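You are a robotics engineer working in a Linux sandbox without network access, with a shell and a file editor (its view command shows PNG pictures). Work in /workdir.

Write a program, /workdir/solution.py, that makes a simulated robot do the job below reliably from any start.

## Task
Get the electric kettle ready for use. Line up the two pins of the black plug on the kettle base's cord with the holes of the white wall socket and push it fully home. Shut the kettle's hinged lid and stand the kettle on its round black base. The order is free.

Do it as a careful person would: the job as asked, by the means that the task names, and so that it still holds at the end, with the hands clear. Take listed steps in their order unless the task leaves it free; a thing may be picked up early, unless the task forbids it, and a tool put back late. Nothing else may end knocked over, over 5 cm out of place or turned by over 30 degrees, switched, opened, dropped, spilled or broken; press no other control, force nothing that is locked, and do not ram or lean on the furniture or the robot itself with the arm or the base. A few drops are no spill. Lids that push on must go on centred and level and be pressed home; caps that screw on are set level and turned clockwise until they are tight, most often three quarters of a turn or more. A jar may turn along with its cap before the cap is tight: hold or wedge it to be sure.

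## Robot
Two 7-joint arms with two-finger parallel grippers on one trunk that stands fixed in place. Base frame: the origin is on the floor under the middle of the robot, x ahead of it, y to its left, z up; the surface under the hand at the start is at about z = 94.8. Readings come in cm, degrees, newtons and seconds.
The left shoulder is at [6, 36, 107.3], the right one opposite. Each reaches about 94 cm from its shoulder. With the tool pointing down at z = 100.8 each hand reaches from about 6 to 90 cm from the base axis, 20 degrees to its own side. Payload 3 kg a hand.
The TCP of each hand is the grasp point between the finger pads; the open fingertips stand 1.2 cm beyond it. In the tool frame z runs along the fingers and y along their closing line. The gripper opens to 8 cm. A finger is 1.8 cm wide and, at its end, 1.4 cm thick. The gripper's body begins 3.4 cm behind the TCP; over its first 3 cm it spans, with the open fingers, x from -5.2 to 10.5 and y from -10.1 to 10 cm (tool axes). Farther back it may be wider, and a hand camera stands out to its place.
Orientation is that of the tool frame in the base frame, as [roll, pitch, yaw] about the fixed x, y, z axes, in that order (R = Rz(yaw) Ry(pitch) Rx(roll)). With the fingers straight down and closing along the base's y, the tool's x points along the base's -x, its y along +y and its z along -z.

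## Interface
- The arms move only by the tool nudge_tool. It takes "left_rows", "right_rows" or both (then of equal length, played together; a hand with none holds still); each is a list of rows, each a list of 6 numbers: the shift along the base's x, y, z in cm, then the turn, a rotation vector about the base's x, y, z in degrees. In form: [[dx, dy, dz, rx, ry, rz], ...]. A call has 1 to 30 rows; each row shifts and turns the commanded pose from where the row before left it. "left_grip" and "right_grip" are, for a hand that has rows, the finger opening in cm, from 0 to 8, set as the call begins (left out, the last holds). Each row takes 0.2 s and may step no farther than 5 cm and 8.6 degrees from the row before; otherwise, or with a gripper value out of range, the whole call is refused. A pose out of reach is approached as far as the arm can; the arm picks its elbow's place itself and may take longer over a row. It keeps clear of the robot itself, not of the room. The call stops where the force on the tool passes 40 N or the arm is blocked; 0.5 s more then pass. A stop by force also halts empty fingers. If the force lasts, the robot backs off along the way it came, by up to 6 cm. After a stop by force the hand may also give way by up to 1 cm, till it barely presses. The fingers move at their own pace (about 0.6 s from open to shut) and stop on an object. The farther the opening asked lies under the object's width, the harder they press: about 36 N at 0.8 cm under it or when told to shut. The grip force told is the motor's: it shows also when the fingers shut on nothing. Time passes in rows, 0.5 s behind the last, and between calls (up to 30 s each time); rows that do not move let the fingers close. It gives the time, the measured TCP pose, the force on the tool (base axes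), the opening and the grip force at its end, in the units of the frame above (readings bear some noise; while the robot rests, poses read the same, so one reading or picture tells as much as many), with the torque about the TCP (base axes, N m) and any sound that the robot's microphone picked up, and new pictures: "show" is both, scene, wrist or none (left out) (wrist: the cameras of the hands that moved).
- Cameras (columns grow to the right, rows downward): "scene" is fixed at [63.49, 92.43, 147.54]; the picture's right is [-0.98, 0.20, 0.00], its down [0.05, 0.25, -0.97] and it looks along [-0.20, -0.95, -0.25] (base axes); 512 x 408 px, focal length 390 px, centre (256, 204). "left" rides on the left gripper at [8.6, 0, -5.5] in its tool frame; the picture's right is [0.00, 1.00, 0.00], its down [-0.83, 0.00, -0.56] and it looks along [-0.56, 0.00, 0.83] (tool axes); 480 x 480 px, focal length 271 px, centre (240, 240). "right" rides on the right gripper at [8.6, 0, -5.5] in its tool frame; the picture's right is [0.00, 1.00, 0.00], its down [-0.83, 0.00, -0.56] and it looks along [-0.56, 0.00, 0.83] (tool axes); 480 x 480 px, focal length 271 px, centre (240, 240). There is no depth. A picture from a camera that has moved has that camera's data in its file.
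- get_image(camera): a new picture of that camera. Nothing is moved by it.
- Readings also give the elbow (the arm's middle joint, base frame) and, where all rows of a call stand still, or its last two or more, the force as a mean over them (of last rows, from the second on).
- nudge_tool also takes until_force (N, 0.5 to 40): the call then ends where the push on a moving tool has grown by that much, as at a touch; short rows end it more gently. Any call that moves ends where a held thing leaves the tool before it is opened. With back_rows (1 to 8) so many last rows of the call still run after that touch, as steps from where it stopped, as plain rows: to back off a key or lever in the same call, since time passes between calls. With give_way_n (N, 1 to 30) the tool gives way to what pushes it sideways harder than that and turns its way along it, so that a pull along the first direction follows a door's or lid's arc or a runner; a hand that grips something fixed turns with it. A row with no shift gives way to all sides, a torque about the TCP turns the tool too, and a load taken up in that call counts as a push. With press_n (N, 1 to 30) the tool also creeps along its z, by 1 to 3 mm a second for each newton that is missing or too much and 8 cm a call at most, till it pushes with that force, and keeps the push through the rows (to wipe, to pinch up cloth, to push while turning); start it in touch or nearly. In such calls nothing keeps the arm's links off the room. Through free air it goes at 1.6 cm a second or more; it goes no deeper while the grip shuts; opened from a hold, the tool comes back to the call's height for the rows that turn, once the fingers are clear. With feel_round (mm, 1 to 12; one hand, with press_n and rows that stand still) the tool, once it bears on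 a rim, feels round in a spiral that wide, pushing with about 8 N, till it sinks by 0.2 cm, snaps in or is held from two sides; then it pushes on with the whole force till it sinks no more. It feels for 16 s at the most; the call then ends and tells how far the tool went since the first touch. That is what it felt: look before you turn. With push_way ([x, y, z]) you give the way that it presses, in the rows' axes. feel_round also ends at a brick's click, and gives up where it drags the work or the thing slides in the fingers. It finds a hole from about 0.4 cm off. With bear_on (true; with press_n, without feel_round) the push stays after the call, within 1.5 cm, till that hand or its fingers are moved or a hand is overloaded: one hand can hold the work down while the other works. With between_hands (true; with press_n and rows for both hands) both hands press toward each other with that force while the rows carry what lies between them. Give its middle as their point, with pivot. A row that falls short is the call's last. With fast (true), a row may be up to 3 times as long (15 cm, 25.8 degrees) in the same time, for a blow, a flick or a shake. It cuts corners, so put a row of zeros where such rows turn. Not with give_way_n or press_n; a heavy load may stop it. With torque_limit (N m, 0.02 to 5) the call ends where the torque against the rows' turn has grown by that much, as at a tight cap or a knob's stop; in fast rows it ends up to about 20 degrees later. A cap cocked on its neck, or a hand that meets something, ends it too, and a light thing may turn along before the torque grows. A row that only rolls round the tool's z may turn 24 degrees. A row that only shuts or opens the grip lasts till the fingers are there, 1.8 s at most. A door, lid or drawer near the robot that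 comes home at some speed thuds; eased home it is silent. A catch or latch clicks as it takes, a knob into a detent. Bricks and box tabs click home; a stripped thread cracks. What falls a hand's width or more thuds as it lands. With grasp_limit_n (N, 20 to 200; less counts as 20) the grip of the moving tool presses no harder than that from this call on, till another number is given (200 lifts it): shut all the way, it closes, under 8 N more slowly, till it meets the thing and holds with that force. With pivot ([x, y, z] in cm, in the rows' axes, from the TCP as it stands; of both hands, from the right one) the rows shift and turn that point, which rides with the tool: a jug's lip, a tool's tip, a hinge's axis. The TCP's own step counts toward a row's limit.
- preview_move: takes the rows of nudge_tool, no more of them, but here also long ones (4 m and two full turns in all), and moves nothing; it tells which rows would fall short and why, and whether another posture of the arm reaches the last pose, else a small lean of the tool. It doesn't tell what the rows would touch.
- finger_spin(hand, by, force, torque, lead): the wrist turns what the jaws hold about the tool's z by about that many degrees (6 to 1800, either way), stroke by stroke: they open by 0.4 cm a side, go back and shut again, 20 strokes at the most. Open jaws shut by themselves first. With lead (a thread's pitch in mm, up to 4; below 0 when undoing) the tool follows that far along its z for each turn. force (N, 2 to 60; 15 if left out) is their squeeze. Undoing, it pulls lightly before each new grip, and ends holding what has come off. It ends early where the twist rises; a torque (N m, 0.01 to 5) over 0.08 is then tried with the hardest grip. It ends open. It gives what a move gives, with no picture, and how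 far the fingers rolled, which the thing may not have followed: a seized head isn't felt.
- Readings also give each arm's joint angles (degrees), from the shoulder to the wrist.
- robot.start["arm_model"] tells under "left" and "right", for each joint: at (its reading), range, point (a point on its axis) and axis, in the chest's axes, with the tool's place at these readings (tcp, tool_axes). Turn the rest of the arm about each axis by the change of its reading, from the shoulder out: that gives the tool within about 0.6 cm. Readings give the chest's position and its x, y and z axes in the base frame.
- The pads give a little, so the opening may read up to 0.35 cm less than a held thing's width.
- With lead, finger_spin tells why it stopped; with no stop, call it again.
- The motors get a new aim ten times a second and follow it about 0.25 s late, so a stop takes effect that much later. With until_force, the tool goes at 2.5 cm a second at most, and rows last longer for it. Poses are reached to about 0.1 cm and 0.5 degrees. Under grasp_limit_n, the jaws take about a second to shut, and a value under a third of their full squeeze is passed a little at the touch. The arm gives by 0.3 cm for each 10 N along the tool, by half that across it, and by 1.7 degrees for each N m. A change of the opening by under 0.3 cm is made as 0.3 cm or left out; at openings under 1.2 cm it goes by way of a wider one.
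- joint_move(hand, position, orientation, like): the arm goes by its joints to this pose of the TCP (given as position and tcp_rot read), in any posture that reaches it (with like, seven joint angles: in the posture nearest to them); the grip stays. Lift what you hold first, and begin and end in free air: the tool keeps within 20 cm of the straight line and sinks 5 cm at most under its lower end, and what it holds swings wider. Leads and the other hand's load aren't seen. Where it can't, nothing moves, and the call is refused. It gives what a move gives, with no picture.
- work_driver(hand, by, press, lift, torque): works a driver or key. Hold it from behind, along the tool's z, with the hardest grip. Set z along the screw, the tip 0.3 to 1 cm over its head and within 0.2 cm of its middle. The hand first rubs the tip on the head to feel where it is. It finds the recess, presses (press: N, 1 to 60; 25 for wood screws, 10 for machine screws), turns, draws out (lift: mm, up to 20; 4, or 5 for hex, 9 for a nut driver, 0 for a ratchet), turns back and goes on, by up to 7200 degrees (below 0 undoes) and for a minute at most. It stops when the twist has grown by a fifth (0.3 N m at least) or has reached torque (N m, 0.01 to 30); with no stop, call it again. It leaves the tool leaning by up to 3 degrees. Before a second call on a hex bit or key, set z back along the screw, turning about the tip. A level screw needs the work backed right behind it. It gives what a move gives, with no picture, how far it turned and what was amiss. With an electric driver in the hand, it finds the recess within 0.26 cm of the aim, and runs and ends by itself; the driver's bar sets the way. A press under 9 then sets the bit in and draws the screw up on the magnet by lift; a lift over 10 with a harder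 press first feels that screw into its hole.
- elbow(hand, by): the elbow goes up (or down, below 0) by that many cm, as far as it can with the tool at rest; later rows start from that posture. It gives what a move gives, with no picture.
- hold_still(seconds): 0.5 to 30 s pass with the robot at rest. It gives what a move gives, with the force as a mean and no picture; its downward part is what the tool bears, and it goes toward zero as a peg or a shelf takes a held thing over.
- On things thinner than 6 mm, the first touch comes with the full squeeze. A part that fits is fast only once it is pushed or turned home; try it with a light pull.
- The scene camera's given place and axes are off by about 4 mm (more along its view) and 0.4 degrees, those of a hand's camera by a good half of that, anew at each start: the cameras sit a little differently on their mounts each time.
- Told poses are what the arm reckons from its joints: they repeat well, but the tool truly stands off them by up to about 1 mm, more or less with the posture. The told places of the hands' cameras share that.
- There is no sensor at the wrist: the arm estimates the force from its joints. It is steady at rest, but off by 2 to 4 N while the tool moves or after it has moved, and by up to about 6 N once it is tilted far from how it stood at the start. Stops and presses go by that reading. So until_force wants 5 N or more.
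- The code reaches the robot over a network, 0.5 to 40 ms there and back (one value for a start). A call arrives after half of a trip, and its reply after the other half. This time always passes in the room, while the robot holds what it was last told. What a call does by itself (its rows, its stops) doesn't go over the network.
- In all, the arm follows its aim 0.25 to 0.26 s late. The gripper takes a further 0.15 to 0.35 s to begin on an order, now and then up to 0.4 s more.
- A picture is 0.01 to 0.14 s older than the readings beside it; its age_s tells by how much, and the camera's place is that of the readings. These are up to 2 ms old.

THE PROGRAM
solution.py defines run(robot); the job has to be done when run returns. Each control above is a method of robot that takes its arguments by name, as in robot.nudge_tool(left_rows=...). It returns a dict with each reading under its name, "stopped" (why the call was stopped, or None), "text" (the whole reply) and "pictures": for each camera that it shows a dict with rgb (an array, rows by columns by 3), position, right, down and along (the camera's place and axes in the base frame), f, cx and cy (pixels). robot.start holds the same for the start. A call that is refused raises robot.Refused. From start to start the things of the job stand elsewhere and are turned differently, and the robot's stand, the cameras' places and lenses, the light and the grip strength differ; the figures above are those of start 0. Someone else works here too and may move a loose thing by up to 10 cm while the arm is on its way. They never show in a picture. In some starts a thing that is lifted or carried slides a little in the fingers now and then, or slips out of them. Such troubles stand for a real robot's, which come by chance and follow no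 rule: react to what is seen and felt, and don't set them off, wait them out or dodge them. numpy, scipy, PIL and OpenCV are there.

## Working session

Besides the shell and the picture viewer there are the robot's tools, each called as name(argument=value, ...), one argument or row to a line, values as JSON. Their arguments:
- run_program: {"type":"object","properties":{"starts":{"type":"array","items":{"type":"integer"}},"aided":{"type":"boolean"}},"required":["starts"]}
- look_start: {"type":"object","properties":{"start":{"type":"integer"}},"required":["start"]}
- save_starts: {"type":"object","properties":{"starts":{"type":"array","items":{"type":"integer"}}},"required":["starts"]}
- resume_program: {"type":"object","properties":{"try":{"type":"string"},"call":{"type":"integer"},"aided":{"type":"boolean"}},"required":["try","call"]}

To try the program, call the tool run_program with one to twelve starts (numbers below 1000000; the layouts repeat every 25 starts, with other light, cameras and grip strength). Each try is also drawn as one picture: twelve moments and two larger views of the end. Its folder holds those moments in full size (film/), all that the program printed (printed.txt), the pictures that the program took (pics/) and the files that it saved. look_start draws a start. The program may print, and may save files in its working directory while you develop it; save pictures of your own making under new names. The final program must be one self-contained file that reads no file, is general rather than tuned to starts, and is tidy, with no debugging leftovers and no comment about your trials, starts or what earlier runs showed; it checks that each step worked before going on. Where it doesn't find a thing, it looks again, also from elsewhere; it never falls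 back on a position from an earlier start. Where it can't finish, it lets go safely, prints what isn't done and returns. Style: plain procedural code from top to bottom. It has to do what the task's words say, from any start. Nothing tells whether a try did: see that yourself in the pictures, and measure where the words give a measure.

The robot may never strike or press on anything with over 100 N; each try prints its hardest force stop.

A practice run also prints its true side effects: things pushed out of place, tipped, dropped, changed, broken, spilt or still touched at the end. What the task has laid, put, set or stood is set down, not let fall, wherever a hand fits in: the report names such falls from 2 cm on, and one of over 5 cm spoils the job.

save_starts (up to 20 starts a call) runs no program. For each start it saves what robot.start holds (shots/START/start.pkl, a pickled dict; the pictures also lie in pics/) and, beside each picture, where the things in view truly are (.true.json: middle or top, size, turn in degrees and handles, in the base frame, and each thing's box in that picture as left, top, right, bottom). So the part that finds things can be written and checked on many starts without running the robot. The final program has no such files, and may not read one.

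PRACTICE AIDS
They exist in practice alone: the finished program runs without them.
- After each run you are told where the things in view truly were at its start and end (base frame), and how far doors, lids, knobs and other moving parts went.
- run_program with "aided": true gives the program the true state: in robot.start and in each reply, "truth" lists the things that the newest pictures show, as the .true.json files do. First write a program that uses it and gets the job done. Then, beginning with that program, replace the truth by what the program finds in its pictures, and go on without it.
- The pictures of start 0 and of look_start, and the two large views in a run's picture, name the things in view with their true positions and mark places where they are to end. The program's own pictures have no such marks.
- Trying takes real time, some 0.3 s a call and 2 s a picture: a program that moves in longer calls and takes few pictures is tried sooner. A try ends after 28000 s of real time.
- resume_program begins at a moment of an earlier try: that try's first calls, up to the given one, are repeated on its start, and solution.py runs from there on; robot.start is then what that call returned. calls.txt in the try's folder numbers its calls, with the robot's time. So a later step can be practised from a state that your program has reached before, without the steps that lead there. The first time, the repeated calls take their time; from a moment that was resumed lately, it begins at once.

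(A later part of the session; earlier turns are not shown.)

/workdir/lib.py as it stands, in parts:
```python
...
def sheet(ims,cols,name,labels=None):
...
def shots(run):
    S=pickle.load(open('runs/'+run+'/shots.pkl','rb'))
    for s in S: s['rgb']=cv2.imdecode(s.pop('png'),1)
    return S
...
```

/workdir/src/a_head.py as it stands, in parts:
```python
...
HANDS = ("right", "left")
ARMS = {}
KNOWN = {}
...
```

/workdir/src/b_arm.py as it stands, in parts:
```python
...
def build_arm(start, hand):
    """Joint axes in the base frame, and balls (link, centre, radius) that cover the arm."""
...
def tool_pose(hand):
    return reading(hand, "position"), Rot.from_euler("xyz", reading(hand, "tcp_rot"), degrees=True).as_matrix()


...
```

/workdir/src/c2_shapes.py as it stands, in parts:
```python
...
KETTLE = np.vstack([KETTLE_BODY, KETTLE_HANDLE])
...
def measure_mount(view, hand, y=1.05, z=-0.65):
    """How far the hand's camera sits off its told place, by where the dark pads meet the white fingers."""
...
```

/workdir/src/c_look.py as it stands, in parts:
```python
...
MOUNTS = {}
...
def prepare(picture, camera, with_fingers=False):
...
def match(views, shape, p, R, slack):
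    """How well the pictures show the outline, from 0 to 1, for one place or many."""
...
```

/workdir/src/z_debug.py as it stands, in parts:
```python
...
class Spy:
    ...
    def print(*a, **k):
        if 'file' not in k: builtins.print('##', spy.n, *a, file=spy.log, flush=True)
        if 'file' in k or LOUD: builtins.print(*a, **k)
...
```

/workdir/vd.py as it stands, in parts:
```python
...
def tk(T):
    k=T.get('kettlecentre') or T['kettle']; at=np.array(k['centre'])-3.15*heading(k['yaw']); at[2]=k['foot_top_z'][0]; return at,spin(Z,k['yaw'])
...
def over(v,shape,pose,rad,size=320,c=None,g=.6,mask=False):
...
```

```bash
cd /workdir && cat src/c2_shapes.py
```

```text
KETTLE_BODY = np.vstack([rim(19.6 * Z, -Z, 5.8, 28), rim(19.6 * Z, Z, 5.8, 14), rim(1.1 * Z, -Z, 7.95, 28, -1),
                         tube(3 * Z, 17 * Z, np.linspace(7.9, 6.3, 7), 7, 0)])
KETTLE_HANDLE = np.vstack([tube([7.5, 0, 17.9], [10.3, 0, 17.9], 1.15, 4), tube([12.3, 0, 15], [12.7, 0, 7], 1.05, 7),
                           tube([10.3, 0, 4.3], [8.6, 0, 3.7], 1.1, 2)])
KETTLE = np.vstack([KETTLE_BODY, KETTLE_HANDLE])
OPEN_LID = np.vstack([rim(np.array([5.3, 0, 25.9]), side * heading(0, 8), 5.85, 24) for side in (1, -1)])
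BASE = puck(8.95, -1.7, 0.6, 48)
HOLES = np.vstack([rim(y * Y, side * X, 0.28, 10) for y in (-0.95, 0.95) for side in (1, -1)])
PLUG_LUMP = puck(2.0, -1.1, 1.1, 16)
PLUG_BODY = box((3.54, 3.92, 2.3), 0.5, 6)
PLUG_STUB = tube([0, -2.3, 0.1], [0, -3.2, 0.1], 0.55, 5)
PLUG_PINS = np.vstack([tube([x, 0, -1.6], [x, 0, -2.9], 0.21, 4, 0) for x in (-0.95, 0.95)])
PLUG = np.vstack([PLUG_BODY, PLUG_STUB])
PLUG_CLOSE = np.vstack([box((3.51, 3.91, 2.31), 0.47, 9, 0)]
                       + [tube([x, 0, -1.5], [x, 0, -2.9], 0.22, 9, 0) for x in (-0.95, 0.95)]
                       + [rim(np.array([x, 0, -3.1]), -Z, 0.22, 10, 0, 0.22) for x in (-0.95, 0.95)])


# ---------------------------------------------------------------- finding things

def first_of(found):
    return max(found, key=lambda entry: entry[0])


def measure_mount(view, hand, y=1.05, z=-0.65):
    """How far the hand's camera sits off its told place, by where the dark pads meet the white fingers."""
    half = reading(hand, "grip_width") / 2
    seams = []
    for side in (1, -1):
        corner = np.array([0.88, side * (half + y), z])
        seams += [pieces(corner + np.linspace(0.2 * way, 1.5 * way, 10), sense * side * way, 0)
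                  for way, sense in ((Z, -1), (-X, 1))]
    seams = np.vstack(seams)
    seen = fit([view], seams, tool_pose(hand), (20, 14, 9, 6, 4, 2), [0.001] * 6, 0.3)[1]
    global SC; SC=match(seen, seams, *tool_pose(hand), 0.08)
    if match(seen, seams, *tool_pose(hand), 0.08) > 0.5:
        MOUNTS[hand] = (seen[0]["at"] - view["at"]) @ view["axes"]


def kettle_in(views, centre, span):
    """How well the kettle matches at its likeliest pose near the centre, that pose, and the mended views."""
    found, turns = [], spin(Z, np.arange(0, 360, 4))
    for p in best_places(views, KETTLE_BODY, centre, span, 1.0, 4):
        (p, upright), seen = fit(views, KETTLE_BODY, (p, np.eye(3)), (10, 6, 3), [3, 3, 0.5, 2, 2, 0.01])
        R = upright @ turns[np.argmax([match(seen, KETTLE_HANDLE, p, upright @ R, 0.6) for R in turns])]
        pose, seen = fit(views, KETTLE, (p, R), (4, 3, 2, 2), [3, 3, 0.3, 1, 1, 20])
        found.append((match(seen, KETTLE, *pose, 0.35), pose, seen))
    return first_of(found)


def base_in(views, centre, span):
    found = []
    for up in (0, 1.8):
        for p in best_places(views, BASE, np.append(centre[:2], COUNTER + 1.7 + up), span, 0.7, 4):
            pose, seen = fit(views, BASE, (p, np.eye(3)), (6, 4, 3, 2), [3, 3, 1, 1, 1, 0.01])
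            found.append((match(seen, BASE, *pose, 0.3), pose[0]))
    return first_of(found)


def socket_in(views):
    """The likeliest place of two small dark holes side by side in a bright face."""
    grid = np.moveaxis(np.mgrid[82:108:0.4, -55:15:0.19, COUNTER + 3:COUNTER + 20:0.25], 0, -1)
    ring = cv2.circle(np.zeros((11, 11), np.uint8), (5, 5), 5, 1)
    score = 0
    for view in views:
        light = np.nan_to_num(view["light"]) + 1
        low, high = cv2.erode(light, ring), cv2.dilate(light, ring)
        spots = cv2.dilate(np.clip(2 * low - high - light, 0, 50), np.ones((4, 4)))
        spot = np.nan_to_num(sample(dict(view, light=spots), grid))
        score = score + np.sqrt(np.minimum(spot[:, 10:], spot[:, :-10]))
    p = grid[np.unravel_index(score.argmax(), score.shape)] + 0.95 * Y
    pose, seen = fit(views, HOLES, (p, np.eye(3)), (4, 3, 2), [1, 1, 1, 0.01, 0.01, 0.01])
    return match(seen, HOLES, *pose, 0.25), pose[0]


def plug_in_views(views, centre, span):
    """Fit the plug's body from many first guesses; then see on which faces its cord and its pins are."""
    found = []
    for p in best_places(views, PLUG_LUMP, np.append(centre[:2], COUNTER + 2.7), span, 0.6, 5):
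        for yaw in range(0, 180, 45):
            for lean in (0 * X, X, -X, Y, -Y):
                guess = p, spin(Z, yaw) @ spin(lean, 50)
                pose, seen = fit(views, PLUG_BODY, guess, (9, 6, 4, 3, 2), [2, 2, 2, 30, 30, 30])
                found.append((match(seen, PLUG_BODY, *pose, 0.15), pose))
    p, R = first_of(found)[1]
    found = []
    for turned in R @ np.concatenate([spin(Z, np.arange(0, 360, 90)) @ spin(X, flip) for flip in (0, 180)]):
        pose, seen = fit(views, PLUG, (p, turned), (4, 3, 2), [1, 1, 1, 10, 10, 10])
        body, stub, pins = (match(seen, part, *pose, 0.15) for part in (PLUG_BODY, PLUG_STUB, PLUG_PINS))
        sunk = max(0, COUNTER - 0.5 - pose[0][2] + 3.1 * pose[1][2, 2])
        found.append((body + stub + 0.3 * pins + 0.1 * pose[1][2, 2] - sunk, body, pose))
    return first_of(found)[1:]


def spot_kettle(views):
    KNOWN["kettle"] = kettle_in(views, np.array([55, 0, COUNTER]), (40, 50))[1]


def find_kettle(robot):
    """Look at the kettle from several sides; note its pose and whether its lid stands open."""
    for turn in (0, 20, -20):
        at, views = KNOWN["kettle"][0], []
        for hand in (other_hand(KNOWN["hand"]), KNOWN["hand"])[::-1]:
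            side = np.sign(ARMS[hand]["point"][0][1])
            directions = [(side * azimuth + turn, 50) for azimuth in (95, 30, 150, 120, 170)]
            views += look(robot, hand, at + 14 * Z, 38, directions, 2)
        if len(views) > 1:
            score, pose, seen = kettle_in(views, at, (18, 18))
            if score > 0.45 and min(match([view], KETTLE, *pose, 0.35) for view in seen) > 0.25:
                KNOWN["kettle"], KNOWN["lid open"] = pose, match(seen, OPEN_LID, *pose, 0.4) > 0.3
                return pose
        views = views[-1:] + look(robot, "right", np.array([50, -5, COUNTER + 10]), 50, [(200, 75), (260, 65)])
        spot_kettle(views + [prepare(rest(robot, "right", show="scene")["pictures"]["scene"], "scene")])
    raise Trouble("the kettle is not to be seen")


def survey(robot):
    """Search the back of the counter for the socket and the base; gives the views."""
    for y in (-16, -34, 2):
        middle = np.array([82, y, COUNTER + 3])
        views = look(robot, "right", middle, 40, [(160, 42), (185, 55), (215, 42), (190, 82)])
        if len(views) > 1:
            (holes, socket), (disc, base) = socket_in(views), base_in(views, middle, (22, 32))
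            if holes > 0.4 and disc > 0.5:
                KNOWN["socket"], KNOWN["base"] = socket, base
                return views
    raise Trouble("the socket and the base are not to be seen")


def find_base(robot):
    for distance in (27, 38, 45):
        views = look(robot, "right", KNOWN["base"], distance, [(165, 45), (225, 50), (195, 75)])
        if len(views) > 1:
            score, base = base_in(views, KNOWN["base"], (distance - 14, distance - 14))
            if score > 0.5:
                KNOWN["base"] = base
                return base
    raise Trouble("the base is not to be seen")


def spot_plug(views):
    return best_places(views, PLUG_LUMP, np.append(KNOWN["base"][:2], COUNTER + 2.7), (30, 30), 0.6, 3)


def find_plug(robot):
    for place in spot_plug(survey(robot)):
        views = look(robot, "right", place, 19, [(190, 88), (130, 50), (185, 42), (245, 50)])
        if len(views) > 1:
            score, pose = plug_in_views(views, place, (5, 5))
            if score > 0.45:
                return pose
    raise Trouble("the plug is not to be seen")


def refit(view, shape, pose, slack):
    """A thing's pose from one close view, given about where it is, and how well it matches."""
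    pixels = view["f"] / norm(pose[0] + pose[1] @ shape[:, :3].mean(0) - view["at"])
    reaches = np.geomspace(5 * slack * pixels, 2, 7)
    pose = fit([view], shape, pose, reaches, [0.3, 0.3, 0.3, 4, 4, 4], 0.001)[0]
    return match([view], shape, *pose, slack), pose


def check_kettle(robot, hand):
    score, pose = refit(snap(robot, hand), KETTLE, KNOWN["kettle"], 0.3)
    print("check_kettle", score, pose[0] + 15 * pose[1][:, 2] - on_kettle(0, 15))
    if score < 0.3 or norm(pose[0] + 15 * pose[1][:, 2] - on_kettle(0, 15)) > 1.2:
        raise Trouble("the kettle has been moved")


def check_plug(robot, hand, plug):
    score, pose = refit(snap(robot, hand), PLUG_BODY, plug, 0.12)
    print("check_plug", score, pose[0] - plug[0])
    if score < 0.3 or norm(pose[0] - plug[0]) > 0.9:
        raise Trouble("the plug has been moved")


def held_plug_in(view, plug):
    """The plug between the pads, where it may have slid and pitched; pins that its body hides are left out."""
    p, R = plug
    eye = (view["at"] - p) @ R
    depth = -PLUG_CLOSE[:, 2]
    shape = PLUG_CLOSE[(depth < 1.2) | (depth > 1.1 + 1.9 * (eye[2] + 1.1) / (eye[1] - 1.9))]
    found = []
    for off in np.random.default_rng(0).normal(size=(120, 4)) * np.linspace(0.3, 1.6, 120)[:, None]:
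        guess = p + off[:3] * [0.3, 0.15, 0.3], spin(Y, 7 * off[3]) @ R
        pose = fit([view], shape, guess, (8, 6, 4, 3, 2, 2), [0.5, 0.5, 0.5, 0.3, 6, 0.3], 0.001)[0]
        odd = (norm(pose[0] - p) / 6) ** 2 + (norm(turn_between(R, pose[1])) / 90) ** 2
        found.append((match([view], shape, *pose, 0.035) - odd, pose))
    return first_of(found)


def plug_before_socket(robot, hand, held):
    """The plug's pose in the tool's frame and the socket's place, both from the same picture."""
    view, tool = snap(robot, hand), tool_pose(hand)
    socket = fit([view], HOLES, (KNOWN["socket"], np.eye(3)), (14, 10, 6, 4, 2, 2), [1, 1, 1, 0.01, 0.01, 0.01], 0.001)[0]
    score, plug = held_plug_in(view, compose(tool, held))
    print("plug_before_socket", score, match([view], HOLES, *socket, 0.15), socket[0] - KNOWN["socket"])
    if score < 0.25 or match([view], HOLES, *socket, 0.15) < 0.7:
        raise Trouble("the plug and the holes are not both to be seen")
    return compose(invert(tool), plug), socket[0]


def kettle_in_hand(robot, hand, held):
    """The kettle's pose in the tool's frame."""
    view, tool = snap(robot, hand), tool_pose(hand)
    score, kettle = refit(view, KETTLE, compose(tool, held), 0.3)
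    print("kettle_in_hand", score, kettle[0] - compose(tool, held)[0], tilt_of(kettle[1]))
    return held
```

```bash
cd /workdir && cat src/e_job.py; cat src/y_check.py src/z_debug.py src/x_init.py
```

```text
# ---------------------------------------------------------------- the lid

def on_kettle(out, up):
    """The point that lies so far from the kettle's axis toward its handle, and so far over its foot."""
    return KNOWN["kettle"][0] + KNOWN["kettle"][1] @ [out, 0, up]


def come_to_kettle(robot, options, opening):
    """Bring a hand to the first pose of the best option, and make sure that the kettle is still there."""
    hand, poses, posture, _ = cheapest(options, at_kettle=True)
    if hand is None:
        raise Trouble("the kettle is out of reach")
    travel(robot, hand, posture)
    check_kettle(robot, hand)
    rest(robot, hand, 1, grip=opening)
    return hand, poses


def touch_lid(robot, spots, force):
    """Lead the shut fingertips, pointing down, through spots (out, up) on the kettle."""
    yaw = azimuth_of(KNOWN["kettle"][1][:, 0])
    options = [(hand, [(on_kettle(*spot), frame(-Z, heading(yaw + roll))) for spot in spots], abs(roll) / 30)
               for roll in (0, 90, -90) for hand in HANDS]
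    hand, poses = come_to_kettle(robot, options, 0)
    for pose in poses[1:]:
        if glide(robot, hand, *pose, step=0.5, until_force=force):
            break
    p = tool_pose(hand)[0]
    glide(robot, hand, np.append(p[:2], poses[0][0][2]))
    rest(robot, hand, 1, grip=8)


def shut_lid(robot):
    """Tip the lid over; unless its catch is heard, press on its knob."""
    KNOWN["sounds"] = ""
    find_kettle(robot)
    if KNOWN["lid open"]:
        touch_lid(robot, [(11, 37), (11, 30.5), (6.5, 30.5), (0, 29.5)], 12)
        find_kettle(robot)
    if KNOWN["lid open"]:
        raise Trouble("the lid is still open")
    if "click" not in KNOWN["sounds"]:
        touch_lid(robot, [(-1.3, 34), (-1.3, 26), (-1.3, 23)], 10)


# ---------------------------------------------------------------- the plug

SEATED = frame(-X, -Y)


def plug_grasp(lean):
    """The tool's pose in the plug's frame: pads on its sides, the hand leaning away from the cord."""
    return (0.3 + 0.012 * lean) * Z, spin(X, -lean) @ frame(-Z, Y)


def over(grasp):
    return shifted(grasp, [-0.8, 0, 3.2])


def way_to_socket(plug, turn, pitch):
    """Poses of the plug from the counter to just before the socket."""
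    socket = KNOWN["socket"]
    start, middle = plug[0] + [-0.7, 0, 2.5], socket + [-15, 2, -1.5]
    slant = turn_between(spin(Z, -90 - turn), plug[1])
    poses = []
    for k in np.linspace(0, 1, max(4, int(abs(turn) / 20), int(norm(middle - start) / 4)) + 2):
        R = spin(Y, -pitch * k) @ spin(Z, turn * k) @ spin(slant, 1 - k) @ spin(Z, -90 - turn)
        poses.append((start + k * (middle - start), R))
    return poses + between(poses[-1], (socket - 5 * X, SEATED), turn=9)


def plugging_options(plug):
    options = []
    short = wrap(-90 - azimuth_of(plug[1][:, 0]))
    for lean in (10, 12, 9, 11, 8, 16, 22, 30, 5, 2):
        for turn in (short, short + 360):
            if -80 < turn < 300 and abs(plug[1][2, 0]) < 0.4:
                grasp = plug_grasp(lean)
                way = [plug] + way_to_socket(plug, turn, 25 + lean) + [(KNOWN["socket"] - 0.8 * X, SEATED)]
                poses = [compose(pose, grasp) for pose in way]
                options.append(("right", [over(poses[0])] + poses, abs(lean - 12)))
    return options


def righting_options(plug):
    """Ways to pinch the plug from above and set it down on its pins, its cord running toward the base."""
    p, R = plug
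    across = int(abs(R[2, 0]) > 0.4 and abs(R[2, 1]) < 0.5)
    axis = unit(R[:, across] * [1, 1, 0])
    turn = np.clip(angle_about(axis, R[:, 2], Z) + (0 if across else 8), -90, 90)
    upright = spin(axis, turn) @ R
    place = np.array([min(p[0], KNOWN["socket"][0] - 17, 77), p[1], COUNTER + 3.3])
    swing = angle_about(Z, upright[:, 1], place - KNOWN["base"])
    options = []
    for part in (1, 0.6, 0):
        for share in (0.5, 0.3, 0.7, 0.1, 0.9):
            for side in (1, -1):
                tool = spin(axis, -share * turn) @ frame(-Z, side * np.cross(axis, Z))
                grasp = p - (1.9 if across else 0.5) * tool[:, 2], tool
                held = compose(invert(plug), grasp)
                down = place, spin(Z, part * swing) @ upright
                way = through([plug, shifted(plug, 3 * Z), shifted(down, 2 * Z), down])
                options.append(("right", [over(grasp)] + [compose(pose, held) for pose in way], 500 * (1 - part)))
    return options


def pick_plug(robot, plug, poses, posture):
    width = 3.55 if abs(poses[1][1][:, 1] @ plug[1][:, 0]) > 0.7 else 3.95
    travel(robot, "right", posture)
    check_plug(robot, "right", plug)
    rest(robot, "right", 1, grip=width + 1.3)
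    reach(robot, "right", shifted(poses[1], 2.4 * Z))
    reach(robot, "right", poses[1])
    take(robot, "right", "plug", width)


def insert_plug(robot, held):
    """Line the pins up with the holes by sight and push till the plug snaps home."""
    hand = "right"
    for gap in (4.2, 3.6):
        held, socket = plug_before_socket(robot, hand, held)
        glide(robot, hand, *compose((socket - gap * X, SEATED), invert(held)), step=0.5)
    snap(robot, hand)
    KNOWN["sounds"] = ""
    before = tool_pose(hand)[0]
    glide(robot, hand, before + 2 * X, step=0.2, until_force=10)
    print("went", tool_pose(hand)[0] - before, reading(hand, "force"))
    snap(robot, hand)
    if tool_pose(hand)[0][0] - before[0] < 1.3:
        print("FEEL", rest(robot, hand, 5, press_n=15, feel_round=4, push_way=X.tolist())["text"][:300])
    for _ in range(14):
        nudge(robot, hand, [[0.12, 0, 0, 0, 0, 0]] * 2 + [[0] * 6] * 2)
        if "snap" in KNOWN["sounds"] or reading(hand, "force")[0] < -31:
            break
    print("pushed", KNOWN["sounds"], tool_pose(hand)[0] - before, reading(hand, "force"))
    nudge(robot, hand, [[-0.25, 0, 0, 0, 0, 0]] * 2)


def plug_in(robot):
    hand = "right"
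    rest(robot, hand, 1, grip=8)
    plug = find_plug(robot)
    _, poses, posture, _ = cheapest(plugging_options(plug))
    if poses is None:
        _, poses, posture, _ = cheapest(righting_options(plug))
        if poses is None:
            raise Trouble("the plug is out of reach")
        pick_plug(robot, plug, poses, posture)
        follow(robot, hand, poses[2:-1])
        glide(robot, hand, *poses[-1], step=0.3, until_force=8)
        raise Trouble("the plug had to be set down anew")
    print("lean", np.degrees(np.arccos(-poses[1][1][:, 2] @ plug[1][:, 2])), len(poses))
    pick_plug(robot, plug, poses, posture)
    follow(robot, hand, poses[2:-1])
    insert_plug(robot, compose(invert(poses[1]), plug))
    release(robot, hand, 8)
    glide(robot, hand, tool_pose(hand)[0] - 6 * X + Z)
    snap(robot, hand)
    if "snap" not in KNOWN["sounds"]:
        print("NO SNAP")


# ---------------------------------------------------------------- the kettle

BRACED = np.array([8.1, 0, 17.1]), frame(-X - Z, X - Z)
PINCHED = np.array([9.0, 0, 18.0]), frame(-Z, X)


def standing(x, y, z, yaw):
    return np.array([x, y, z]), spin(Z, yaw)


def carrying_options():
    """Ways to carry the kettle, low down, along the counter's front and then straight in to the base."""
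    kettle, base, lane = KNOWN["kettle"], KNOWN["base"], KNOWN["socket"][1]
    (x, y, z), yaw = kettle[0], azimuth_of(kettle[1][:, 0])
    low, high = COUNTER + 2, base[2] + 1.9
    options = []
    for lane_yaw in (-70, -100):
        stations = [kettle, standing(x, y, z + 2, yaw)]
        if x < base[0] - 26 and abs(y - lane) > 3:
            stations.append(standing(x if abs(y - lane) < 12 else 34, lane, low, lane_yaw))
        for back, height, turned in ((26, low, -120), (21, high, -130), (4, high, -170)):
            if x < base[0] - back - 2:
                stations.append(standing(base[0] - back, lane, height, turned))
        stations += [standing(base[0], base[1], high, -170), standing(*base, -170)]
        poses = [compose(pose, BRACED) for pose in through(stations)]
        options.append(("right", [shifted(poses[0], 2 * Z - 8 * poses[0][1][:, 2])] + poses, 0))
    return options


def turn_kettle(robot):
    """Slide the kettle round on the counter till its handle faces the right arm."""
    kettle = KNOWN["kettle"]
    (x, y, z), yaw = kettle[0], azimuth_of(kettle[1][:, 0])
    options = []
    for end in (-75, 285):
        stations = [standing(np.clip(x, 29, 33), np.clip(y, -5, 12), z + 0.2, a) for a in np.linspace(yaw, end, 4)]
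        poses = [compose(pose, PINCHED) for pose in through([kettle] + stations)]
        options += [(hand, [shifted(poses[0], 10 * Z)] + poses, 0) for hand in HANDS]
    hand, poses = come_to_kettle(robot, options, 6)
    reach(robot, hand, poses[1])
    take(robot, hand, "kettle", 2.4)
    try:
        follow(robot, hand, poses[2:], at_kettle=True)
        glide(robot, hand, tool_pose(hand)[0] - 0.2 * Z)
    finally:
        KNOWN["kettle"] = compose(tool_pose(hand), invert(PINCHED))
    release(robot, hand, 8)
    glide(robot, hand, tool_pose(hand)[0] + 10 * Z)


def kettle_seated(robot):
    views = look(robot, "right", KNOWN["base"] + 8 * Z, 34, [(165, 30), (200, 55), (235, 32)])
    score, pose, seen = kettle_in(views, KNOWN["base"], (12, 12))
    print("seated", score, pose[0] - KNOWN["base"], tilt_of(pose[1]), match(seen, OPEN_LID, *pose, 0.4))
    KNOWN["kettle"] = pose
    return score > 0.45 and norm(pose[0] - KNOWN["base"]) < 0.9 and tilt_of(pose[1]) < 1.8


def stand_kettle(robot):
    find_base(robot)
    find_kettle(robot)
    if cheapest(carrying_options(), at_kettle=True)[0] is None:
        turn_kettle(robot)
        find_kettle(robot)
    hand, poses = come_to_kettle(robot, carrying_options(), 6)
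    reach(robot, hand, poses[1])
    take(robot, hand, "kettle", 2.4)
    held = invert(BRACED)
    try:
        kettle_in_hand(robot, hand, held)
        glide(robot, hand, *poses[2], step=0.5)
        held = kettle_in_hand(robot, hand, held)
        follow(robot, hand, poses[3:-1], at_kettle=True)
        held = kettle_in_hand(robot, hand, held)
        glide(robot, hand, *poses[-1], step=0.3, until_force=18)
    finally:
        KNOWN["kettle"] = compose(tool_pose(hand), held)
    release(robot, hand, 8)
    p, R = tool_pose(hand)
    glide(robot, hand, p - 9 * R[:, 2])
    if not kettle_seated(robot):
        raise Trouble("the kettle does not sit on its base")


# ---------------------------------------------------------------- the job

def attempt(robot, step, tries):
    """Do a step, starting over after any trouble; gives the last trouble if it never worked."""
    for _ in range(tries):
        try:
            step(robot)
            return None
        except (Trouble, robot.Refused) as trouble:
            reason = str(trouble)
            print("TROUBLE", step.__name__, reason)
        try:
            back_off(robot)
        except robot.Refused:
            pass
    return reason


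def run(robot):
    warnings.filterwarnings("ignore", "Gimbal lock")
    KNOWN.update({"reading": robot.start, "sounds": "", "hand": None, "held": None, "socket": None, "lid open": True})
    for hand in HANDS:
        ARMS[hand] = build_arm(robot.start, hand)
    spot_kettle([prepare(picture, camera) for camera, picture in robot.start["pictures"].items()])
    for hand in HANDS:
        put_aside(robot, hand)
    for step, aim in ((shut_lid, "shutting the lid"), (plug_in, "plugging in"), (stand_kettle, "standing the kettle on its base")):
        reason = attempt(robot, step, 4)
        if reason:
            print("Not done: %s (%s)." % (aim, reason))


# ---- dev: compare with the truth
HELP = True
def _T(name,key='centre'): return TRUTH.get(name+key)
def _tk():
    k=_T('kettle'); at=np.array(k['centre'])-3.15*heading(k['yaw']); at[2]=k['foot_top_z'][0]; return at,spin(Z,k['yaw'])
def _tp():
    t=_T('kettle plug'); return np.array(t['centre'])+.95*Z,spin(Z,t['yaw'])
def _wrap(name,after):
    f=globals()[name]
    def g(*a,**k):
        r=f(*a,**k)
        if TRUTH:
            x=after(r,*a)
            if x is not None and HELP: print('HELPED',name); return x
        return r
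    globals()[name]=g
def _e(p,t): return np.round(p[0]-t[0],1),np.round(turn_between(t[1],p[1])@t[1])
def _fk(r,*a): print('E kettle',*_e(r,_tk()),'LID WRONG' if KNOWN['lid open']!=(_T('kettle lid')['now']>10) else '')
def _sp(r,*a):
    d=norm(r-_tp()[0],axis=1); print('E spot',d.round())
    if d[0]>3: return [_tp()[0]]
def _pl(r,*a): print('E plug %.2f'%r[0],*_e(r[1],_tp()),_T('kettle plug')['tilt'])
def _ba(r,*a):
    t=np.array(_T('kettle base','top')['top']); print('E base %.2f'%r[0],(r[1]-t).round(1))
    if norm(r[1]-t)>1 or r[0]<.5: return 1,t
def _so(r,*a):
    t=np.array(_T('wall socket')['centre'])-1.1*X; print('E socket %.2f'%r[0],(r[1]-t).round(1))
    if norm(r[1]-t)>1 or r[0]<.4: return 1,t
def _pb(r,*a):
    p=compose(tool_pose('right'),r[0]); t=np.array(_T('wall socket')['centre'])-1.1*X
    print('E inhand',(p[0]-.95*p[1][:,2]-_T('kettle plug')['centre']-(r[1]-t)).round(2),turn_between(SEATED,p[1]).round(1),_T('kettle plug')['tilt'])
for n,f in dict(find_kettle=_fk,spot_plug=_sp,plug_in_views=_pl,base_in=_ba,socket_in=_so,plug_before_socket=_pb).items(): _wrap(n,f)


# ---- development harness (not part of the final program)
import pickle, traceback, inspect
TRUTH = {}
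_run = run
class Spy:
    def __init__(s, robot):
        s.r = robot; s.start = robot.start; s.Refused = robot.Refused; s.n = 0; s.shots = []; s.log = open('log.txt', 'w')
        s.seen(robot.start, 'start', {})
    def seen(s, r, name, kw):
        st = [f.function for f in inspect.stack(0)[2:]]
        st = [f for f in st[:st.index('run')] if f not in ('nudge', 'rest', 'call', 'g', 'attempt')][::-1] if 'run' in st else []
        tr = r.get('truth') or []
        for t in tr: TRUTH[t['name'] + ('top' if 'top' in t else 'centre')] = t
        if 'clock' in r: s.last = {k: v for k, v in r.items() if k not in ('pictures', 'text', 'truth')}
        for c, p in (r.get('pictures') or {}).items():
            q = {k: v for k, v in p.items() if k != 'rgb'}
            q.update(png=cv2.imencode('.png', p['rgb'])[1], cam=c, n=s.n, stack=st, truth=dict(TRUTH), fresh=[t['name'] for t in tr], reading=s.last)
            s.shots.append(q)
        h = kw.get('hand') or ('left' if 'left_rows' in kw else 'right')
        if 'clock' in r:
            extra = ' '.join('%s%s/%s/%s' % (t['name'][-4:], t['centre'], t['yaw'], t['tilt']) for t in tr if t['name'] in ('kettle', 'kettle plug'))
            print(s.n, r['clock'], '>'.join(st), h[0], r[h + '_position'], np.round(r[h + '_joint angles']).astype(int).tolist(), 'F', r[h + '_force'], 'M', r[h + '_torque'], 'w', r[h + '_grip_width'], r.get('heard') or '', (r['stopped'] or '')[:90], extra, file=s.log, flush=True)
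    def __getattr__(s, name):
        def call(**kw):
            s.n += 1
            try: r = getattr(s.r, name)(**kw)
            except s.Refused:
                s.n -= 1; print('REFUSED', {k: np.round(v, 1).tolist() for k, v in kw.items() if k in ('position', 'like')}); raise
            s.seen(r, name, kw); return r
        return call
def run(robot):
    np.set_printoptions(precision=2, suppress=True)
    spy = Spy(robot)
    global print
    import builtins
    def print(*a, **k):
        if 'file' not in k: builtins.print('##', spy.n, *a, file=spy.log, flush=True)
        if 'file' in k or LOUD: builtins.print(*a, **k)
    try:
        MAIN(spy)
    except Exception:
        print(traceback.format_exc()); builtins.print('CRASH')
    finally:
        pickle.dump(spy.shots, open('shots.pkl', 'wb'))
MAIN = _run
LOUD = False

def init(robot,hand='right'):
    warnings.filterwarnings("ignore", "Gimbal lock")
    KNOWN.update({"reading": robot.start, "sounds": "", "hand": hand, "held": None, "socket": None, "lid open": False})
    d=dict(robot.start,left_tcp_rot=[180,0,180],right_tcp_rot=[180,0,180])
    KNOWN['kettle']=(np.array([30,5,COUNTER]),np.eye(3))
    for h in HANDS: ARMS[h]=build_arm(d,h)
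    for h in HANDS:
        sh=ARMS[h]['point'][0]; o=heading(35*np.sign(sh[1])); 
        ARMS[h]['aside']=plan(h,[(sh+42*o+32*Z,frame(-Z,-o))])[1][0]
    rest(robot,hand,1,show='both')
    KNOWN['kettle']=_tk(); KNOWN['socket']=np.array(_T('wall socket')['centre'])-1.1*X; KNOWN['base']=np.array(_T('kettle base','top')['top'])
```

```bash
cd /workdir && cat lib.py vd.py dbg.py t6.py sm.sh lg.sh build.sh; ls runs; ls shots | head -50; cat cal2.py
```

```text
import pickle, json, os, glob, numpy as np, cv2
def load(s):
    d=pickle.load(open(f'shots/{s}/start.pkl','rb'))
    T={}
    for c in ['scene','right','left']:
        for t in json.load(open(f'shots/{s}/pics/000_{c}.true.json'))['things']:
            n=t['name']
            if 'top' in t: n+=' top'
            T.setdefault(n,dict(t))
            T[n]['box_'+c]=t.get('box')
    return d,T
def starts():
    return sorted(int(x) for x in os.listdir('shots') if os.path.exists(f'shots/{x}/start.pkl'))
def sheet(ims,cols,name,labels=None):
    h=max(i.shape[0] for i in ims); w=max(i.shape[1] for i in ims)
    rows=(len(ims)+cols-1)//cols
    S=np.zeros((rows*h,cols*w,3),np.uint8)
    for k,i in enumerate(ims):
        if i.ndim==2: i=np.dstack([i]*3)
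        i=np.ascontiguousarray(i)
        if labels is not None: cv2.putText(i,str(labels[k]),(4,16),0,0.55,(255,255,0),2)
        S[k//cols*h:k//cols*h+i.shape[0],k%cols*w:k%cols*w+i.shape[1]]=i
    cv2.imwrite(name,S[:,:,::-1])
def proj(p,X):
    X=np.asarray(X,float)-p['position']
    z=X@p['along']
    return np.stack([p['cx']+p['f']*(X@p['right'])/z,p['cy']+p['f']*(X@p['down'])/z],-1)
def rect(p,z,x0,x1,y0,y1,res):
    xs=np.arange(x0,x1,res); ys=np.arange(y0,y1,res)
    X,Y=np.meshgrid(xs,ys,indexing='ij')
    uv=proj(p,np.stack([X,Y,np.full_like(X,z)],-1)).astype(np.float32)-0.5
    return cv2.remap(p['rgb'],uv[...,0],uv[...,1],cv2.INTER_CUBIC)
def gam(im,g=0.6):
    return (255*(im/255.)**g).astype(np.uint8)
def pics(run):
    out=[]
    for f in sorted(glob.glob(run+'/pics/*.png')):
        p=json.load(open(f[:-4]+'.json')) if os.path.exists(f[:-4]+'.json') else {}
        for k in ['position','right','down','along']:
            if k in p: p[k]=np.array(p[k])
        p['rgb']=cv2.imread(f)[:,:,::-1].copy(); p['name']=os.path.basename(f)[:-4]; out.append(p)
    return out
def crop(im,u,v,r,size=480,g=0.6):
    M=np.array([[2*r/size,0,u-r+r/size-.5],[0,2*r/size,v-r+r/size-.5]])
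    return gam(cv2.warpAffine(im,M,(size,size),flags=cv2.INTER_CUBIC|cv2.WARP_INVERSE_MAP),g)
def ray(p,u,v):
    d=p['along']+p['right']*(u-p['cx'])/p['f']+p['down']*(v-p['cy'])/p['f']; return d/np.linalg.norm(d)
def hit(p,u,v,val,ax=2):
    d=ray(p,u,v); return p['position']+d*(val-p['position'][ax])/d[ax]
def plane(p,o,a,b,ra,rb,res,grid=1.0,g=.7):
    A,B=np.meshgrid(np.arange(*ra,res),np.arange(*rb,res)[::-1])
    uv=proj(p,np.asarray(o)+A[...,None]*np.asarray(a)+B[...,None]*np.asarray(b)).astype(np.float32)-.5
    im=gam(cv2.remap(p['rgb'],uv[...,0],uv[...,1],cv2.INTER_CUBIC),g).copy()
    for x in np.arange(np.ceil(ra[0]/grid)*grid,ra[1],grid):
        for y in np.arange(np.ceil(rb[0]/grid)*grid,rb[1],grid):
            c=(int(round((x-ra[0])/res)),im.shape[0]-1-int(round((y-rb[0])/res)))
            cv2.circle(im,c,2 if x%5==0 and y%5==0 else 1 if x%5==0 or y%5==0 else 0,(255,0,0) if x!=0 and y!=0 else (0,255,0),-1)
    return im
def shots(run):
    S=pickle.load(open('runs/'+run+'/shots.pkl','rb'))
    for s in S: s['rgb']=cv2.imdecode(s.pop('png'),1)
    return S
def show(run,ns,cols=3,size=400,g=.7,name='v/a.png'):
    S=[s for s in shots(run) if s['n'] in ns]
    sheet([cv2.resize(gam(s['rgb'],g),(size,size),interpolation=cv2.INTER_AREA) for s in S],cols,name,['%d %s'%(s['n'],s['cam']) for s in S])
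import warnings; warnings.simplefilter('ignore')
from lib import *
from solution import *
import solution as M, time
np.set_printoptions(precision=2,suppress=True,linewidth=170)
def V(s):
    KNOWN['reading']=s['reading']; KNOWN['held']=s['cam']!='scene' and 1.5<s['reading'][s['cam']+'_grip_width']<4.1; v=prepare(s,s['cam'],KNOWN['held']); v['rgb']=s['rgb']; v['n']=s['n']; v['truth']=s['truth']; v['reading']=s['reading']; return v
def groups(run,key):
    out=[];cur=[]
    for s in shots(run):
        if key in s['stack']: cur.append(V(s))
        elif cur: out.append(cur);cur=[]
    if cur: out.append(cur)
    return out
def tk(T):
    k=T.get('kettlecentre') or T['kettle']; at=np.array(k['centre'])-3.15*heading(k['yaw']); at[2]=k['foot_top_z'][0]; return at,spin(Z,k['yaw'])
def tp(T):
    t=T.get('kettle plugcentre') or T['kettle plug']; return np.array(t['centre'])+.95*Z,spin(Z,t['yaw'])
def over(v,shape,pose,rad,size=320,c=None,g=.6,mask=False):
    c=pose[0] if c is None else c
    u=project(v,c); r=rad*v['f']/norm(c-v['at'])
    rgb=v['rgb'].copy()
    if mask: rgb[np.isnan(v['light']),1]=0
    im=np.ascontiguousarray(crop(rgb,u[0]+.5,u[1]+.5,r,size,g))
    if shape is not None:
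        P,D,ok=outline(v,shape,*pose)
        for q,s in zip(project(v,P[ok]),shape[ok,13]):
            cv2.circle(im,tuple(int(x) for x in np.round(((q-u)*size/2/r+size/2-.5)*4)),5,(255,0,0) if s>0 else (0,255,0),-1,cv2.LINE_AA,2)
    return im
import warnings; warnings.simplefilter('ignore')
from lib import *
from solution import *
import solution as M
np.set_printoptions(precision=1,suppress=True,linewidth=170)
def setup(n):
    d,T=load(n); d=dict(d)
    KNOWN.update({"reading": d, "sounds": "", "hand": None, "held": None, "socket": None, "lid open": False})
    k=T['kettle']; at=np.array(k['centre'])-3.15*heading(k['yaw']); at[2]=COUNTER
    KNOWN['kettle']=at,spin(Z,k['yaw'])
    for h in HANDS: ARMS[h]=build_arm(d,h)
    for h in HANDS:
        sh=ARMS[h]['point'][0]; o=heading(35*np.sign(sh[1])); 
        ARMS[h]['aside']=d[h+'_joint angles']=plan(h,[(sh+42*o+32*Z,frame(-Z,-o))])[1][0]
    KNOWN['socket']=np.array(T['wall socket']['centre'])-1.1*X
    KNOWN['base']=np.array(T['kettle base top']['top'])
    t=T['kettle plug']
    return d,T,(np.array(t['centre'])+.95*Z,spin(Z,t['yaw']))
def why(h,poses,at_kettle=False):
    out=[]
    for p,R in poses:
        q=postures(ARMS[h],p,R)
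        out.append('%d:%.0f/%.1f'%(len(q),strain(h,q,at_kettle).min(),clearance(h,q,at_kettle).max()) if len(q) else '-')
    return ' '.join(out)
from dbg import *
class Stop(Exception): pass
def ck(robot,options,o):
    r=cheapest(options,True); print(r[0],'%.0f'%r[3],end=' | '); raise Stop(r)
M.come_to_kettle=ck
for n in range(25):
    if n==21: continue
    d,T,plug=setup(n); print(n,end=' lid ')
    for sp in ([(11, 37), (11, 30.5), (6.5, 30.5), (0, 29.5)],[(-1.3, 34), (-1.3, 26), (-1.3, 23)]):
        try: touch_lid(None,sp,1)
        except Stop: pass
    r=cheapest(plugging_options(plug)); print('plug',r[1] and round(np.degrees(np.arccos(-r[1][1][1][:, 2] @ plug[1][:, 2]))),'%.0f'%r[3],end=' | ')
    r=cheapest(carrying_options(),True)
    if r[0] is None:
        try: turn_kettle(None)
        except Stop as e:
            if e.args[0][0]: KNOWN['kettle']=compose(e.args[0][1][-1],invert(PINCHED))
        r=cheapest(carrying_options(),True)
    print('carry %.0f'%r[3])
for d in $(ls -d runs/* | tail -$1); do echo "== $d: $(grep '^##' $d/log.txt | grep -E "${2:-.}" | cut -c4-${3:-130} | sed 's/  */ /g; s/\[ /[/g; s/ \]/]/g; s/\(\.[0-9][0-9]\)[0-9]*/\1/g; s/\.\([] ]\)/\1/g' | tr '\n' '|')"; done
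# usage: lg.sh run from to
awk -v a=$2 -v b=$3 '($1=="##"?$2:$1)>=a && ($1=="##"?$2:$1)<=b' runs/$1/log.txt | sed 's/ M \[[^]]*\]//; s/, /,/g; s/take_posture/tp/; s/stand_kettle>//; s/plug_in>//; s/the commanded pose.*//; s/ (right hand)//' | cut -c1-${4:-190}
cat src/a_head.py src/b_arm.py src/c_look.py src/c2_shapes.py src/e_job.py src/y_check.py src/z_debug.py > solution.py
003_start16
004_start4
005_start4
006_start3
007_start3
008_start4
009_start1
009_start13
009_start2
009_start24
010_start0
010_start19
010_start24
010_start5
011_start19
012_start19
013_start19
0
1
10
11
12
13
14
15
16
17
18
19
2
20
22
23
24
25
26
27
28
29
3
30
31
32
33
34
35
36
37
38
39
4
5
6
7
8
9
from vd import *
from scipy.optimize import minimize
G=[groups(run,'find_plug')[0]+groups(run,'plug_again')[0] for run in ('009_start1','009_start2','009_start13','009_start24')]
def resp(shape,sl,ab=False):
    t=n=0
    for pose,vs in data:
        for v in vs:
            P,D,ok=outline(v,shape,*pose); P=P[ok];D=D[ok]
            a,b=sample(v,P-sl*D),sample(v,P+sl*D); e=(b-a)/np.sqrt(a+b+16)
            if ab: e=np.abs(e)
            t+=np.nansum(np.sign(e)*np.abs(e)**.7); n+=np.sum(~np.isnan(e))
    return t/n
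def opt(name,f,x0,**k):
    x=np.array(x0,float)
    for sl in (.15,.05):
        x=minimize(lambda x:-resp(f(x),sl=sl,**k),x,method='Nelder-Mead',options=dict(xatol=.005,fatol=1e-3,initial_simplex=np.vstack([x,x+.1*np.eye(len(x))]))).x
    print(name,x,resp(f(x),.05,**k)); return x
for x in ([3.6,4,2.4,.5],[3.5,3.9,2.3,.4]):
  for it in range(3):
    data=[fit(vs,box(x[:3],x[3],7),tp(vs[0]['truth']),(10,6,4,3,2),[2,2,2,30,30,30]) for vs in G]
    print([((d[1][0]['at']-vs[0]['at'])@vs[0]['axes'])[2].round(2) for d,vs in zip(data,G)],[(turn_between(tp(vs[0]['truth'])[1],d[0][1])@d[0][1]).round(1) for d,vs in zip(data,G)])
    x=opt('box',lambda x:box(x[:3],x[3],7),x)
opt('stub',lambda x:tube([0,-2.3,x[0]],[0,-3.2,x[0]],x[1],4),[0.2,.5])
opt('pins',lambda x:np.vstack([tube([s,x[0],-1.5],[s,x[0],-2.9],x[1],4,0) for s in (-.95,.95)]),[0,.2],ab=True)
```

View /workdir/start0/pics/000_scene.png

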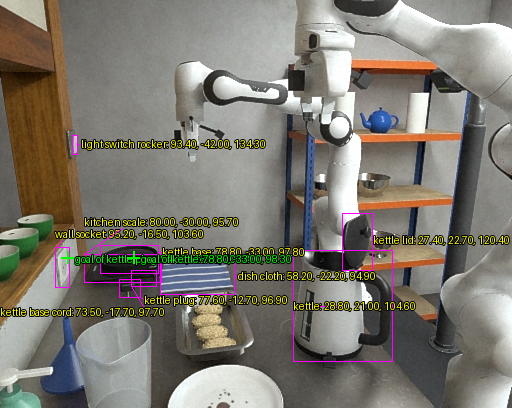

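```bash
cd /workdir && python - <<'E'
import re
s=open('src/c2_shapes.py').read()
s=s.replace('def measure_mount(view, hand, y=1.05, z=-0.65):','def measure_mount(view, hand):')
s=s.replace('side * (half + y), z])','side * (half + 0.92), -0.445])')
s=s.replace('    global SC; SC=match(seen, seams, *tool_pose(hand), 0.08)\n','')
open('src/c2_shapes.py','w').write(s)
s=open('src/e_job.py').read()
s=s.replace('''        ARMS[hand] = build_arm(robot.start, hand)
''','''        ARMS[hand] = build_arm(robot.start, hand)
        measure_mount(prepare(robot.start["pictures"][hand], hand, True), hand)
''')
open('src/e_job.py','w').write(s)
s=open('vd.py').read()
s=s.replace('''def groups(run,key):
    out=[];cur=[]
    for s in shots(run):
''','''def mounts(S):
    MOUNTS.clear()
    for s in S:
        if s['n']==0 and s['cam'] in HANDS:
            KNOWN['reading']=s['reading']; measure_mount(prepare(s,s['cam'],True),s['cam'])
def groups(run,key):
    out=[];cur=[]; S=shots(run); mounts(S)
    for s in S:
''')
open('vd.py','w').write(s)
E
sh build.sh; python - <<'E'
from lib import *
from collections import Counter
for r in sorted(os.listdir('runs')):
    if r>='009' and os.path.exists('runs/'+r+'/shots.pkl'):
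        S=shots(r); out=[]
        for s in S:
            k=[x for x in s['stack'] if x not in('snap','look')]
            k=k[-1] if k else '-'
            if out and out[-1][0]==k: out[-1][2]+=1
            else: out.append([k,s['n'],1])
        print(r,' '.join('%s@%d*%d'%tuple(o) for o in out))
print(S[-1]['truth'].keys())
for k in S[-1]['truth']:
    if 'kettle' in k: print(S[-1]['truth'][k])
E
```

```text
009_start1 -@0*3 find_kettle@2*5 kettle_again@18*1 survey@26*3 find_plug@32*4 plug_again@42*1 plug_in@45*1 plug_in_hand@59*2 plug_in@63*2 find_base@77*3 find_kettle@84*5 kettle_again@102*2 find_kettle@121*5 kettle_again@137*1 -@138*2 find_base@144*3 find_kettle@150*5 kettle_again@166*1 stand_kettle@169*3 kettle_again@198*1 kettle_seated@201*3
009_start13 -@0*3 find_kettle@2*5 kettle_again@17*1 survey@25*3 find_plug@32*4 plug_again@40*1 plug_in@43*1 plug_in_hand@60*2 plug_in@64*2 find_base@78*3 find_kettle@84*5 kettle_again@99*1 stand_kettle@102*3 kettle_again@130*1 kettle_seated@133*3
009_start2 -@0*3 find_kettle@2*5 kettle_again@17*1 survey@25*3 find_plug@33*4 plug_again@44*1 plug_in@47*1 plug_in_hand@67*2 plug_in@71*2 find_base@88*3 find_kettle@96*5 kettle_again@111*2 find_kettle@131*5 kettle_again@148*1 stand_kettle@151*3 kettle_again@181*1 kettle_seated@184*3
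009_start24 -@0*3 find_kettle@3*5 kettle_again@18*1 survey@26*3 find_plug@34*3 plug_again@44*1 plug_in@47*1 -@50*2 survey@58*2 find_plug@64*3 plug_again@73*1 plug_in@76*1 -@79*2 find_base@85*3 find_kettle@93*5 kettle_again@115*1 -@118*2 find_base@124*3 find_kettle@132*5 kettle_again@150*2 find_kettle@175*5 kettle_again@190*1 stand_kettle@193*3 kettle_again@219*1 kettle_seated@221*3
010_start0 -@0*3 find_kettle@5*4 check_kettle@20*1 find_kettle@28*4 survey@42*4 find_plug@51*4 check_plug@61*1 plug_before_socket@79*2 insert_plug@83*2 plug_in@94*1 find_base@97*3 find_kettle@106*4 check_kettle@123*1 find_kettle@149*4 check_kettle@163*1 find_base@168*3 find_kettle@175*4 check_kettle@190*1 kettle_in_hand@194*3 kettle_seated@223*3 find_base@232*4 find_kettle@242*4 find_base@257*2 find_kettle@261*4
010_start19 -@0*3 find_kettle@5*4 check_kettle@18*1 find_kettle@26*4 survey@39*4 find_plug@48*4 check_plug@56*1 survey@72*4 find_plug@80*4 check_plug@89*1 survey@105*4 find_plug@113*4 check_plug@122*1 survey@138*4 find_plug@146*4 check_plug@155*1 find_base@169*3 find_kettle@177*4 check_kettle@189*1 find_base@220*3 find_kettle@227*4 check_kettle@240*1 kettle_in_hand@244*2 find_base@274*3 find_kettle@283*2 find_base@296*2 find_kettle@305*2
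010_start24 -@0*3 find_kettle@6*4 check_kettle@20*1 find_kettle@28*4 survey@39*4 find_plug@48*4 check_plug@58*1 survey@68*4 find_plug@78*4 check_plug@88*1 plug_before_socket@107*2 survey@115*4 find_plug@125*4 survey@137*4 find_plug@147*4 find_base@158*3 find_kettle@165*4 check_kettle@177*1 find_base@186*3 find_kettle@195*4 check_kettle@207*1 find_kettle@232*4 check_kettle@245*1 kettle_in_hand@249*3 kettle_seated@278*3 find_base@290*3 find_kettle@298*4 check_kettle@313*1 kettle_in_hand@317*3 kettle_seated@330*3 find_base@341*3 find_kettle@348*4 check_kettle@362*1 kettle_in_hand@366*2
010_start5 -@0*3 find_kettle@6*4 check_kettle@21*1 survey@30*4 find_plug@39*4 check_plug@48*1 plug_before_socket@74*2 insert_plug@78*2 plug_in@91*1 find_base@96*3 find_kettle@105*4 check_kettle@120*1 kettle_in_hand@124*3 kettle_seated@148*3 find_base@161*5 find_kettle@172*2 find_base@186*3 find_kettle@193*2 find_base@206*3 find_kettle@213*2
011_start19 -@0*1 init@1*2 MAIN@4*1
012_start19 -@0*1 init@1*2 MAIN@4*4 check_plug@12*1 MAIN@31*4 check_plug@41*1
013_start19 -@0*1 init@1*2 MAIN@4*3 check_plug@12*1 MAIN@21*4 check_plug@34*1 MAIN@46*4 check_plug@59*1 MAIN@76*4 check_plug@89*1 MAIN@105*4 check_plug@118*1 MAIN@127*3 check_plug@134*1
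dict_keys(['kettle plugcentre', 'wall socketcentre', 'kettle lidcentre', 'kettlecentre', 'kettle basetop', 'teacupcentre', 'kettle base cordcentre', 'kettle basecentre', 'breaded croquettecentre', 'dish clothcentre', 'kitchen scalecentre', 'kitchen scale tare buttoncentre', 'steel pancentre', 'tumblercentre', 'funnelcentre'])
{'name': 'kettle plug', 'centre': [77.3, -25.8, 96.9], 'size': [3.6, 4.0, 4.3], 'yaw': -72.0, 'tilt': 47, 'foot_top_z': [93.5, 100.3]}
{'name': 'kettle lid', 'centre': [37.1, 7.8, 114.7], 'handles': [[37.9, 6.3, 117.0]], 'moves': 'turns', 'axis': [-0.9, -0.43, 0.0], 'pivot': [34.7, 13.1, 114.7], 'now': -0.0, 'shut_open': [0.0, 82.0]}
{'name': 'kettle', 'centre': [36.0, 10.3, 104.6], 'size': [21.9, 15.6, 19.6], 'yaw': 115.0, 'tilt': 0, 'foot_top_z': [94.8, 114.4], 'handles': [[32.0, 18.8, 106.1]]}
{'name': 'kettle base', 'top': [83.6, -12.3, 96.5], 'size': [2.0, 2.0], 'yaw': -116.0}
{'name': 'kettle base cord', 'centre': [80.2, -26.6, 95.3], 'corners': [[86.4, -21.9, 95.4], [86.6, -21.2, 95.6], [74.1, -27.4, 95.8], [75.5, -29.6, 95.1]], 'top_z': 96.4}
{'name': 'kettle base', 'centre': [83.6, -12.3, 95.9], 'size': [17.9, 17.9, 2.3], 'yaw': -116.0, 'tilt': 0, 'foot_top_z': [94.8, 97.1]}
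```

```bash
cd /workdir && cat > a1.py <<'E'
from vd import *
ims=[];lab=[]
for run in ('010_start0','010_start5'):
    for g in groups(run,'kettle_in_hand')[:1]:
        for v in g:
            ims.append(over(v,KETTLE,tk(v['truth']),10.5,400,c=v['at']+12*v['axes'][:,2])); lab.append('%s %d t%d'%(run[-2:],v['n'],v['truth']['kettlecentre']['tilt']))
sheet(ims,3,'v/a.png',lab)
E
python a1.py
```

```text
(no output)
```

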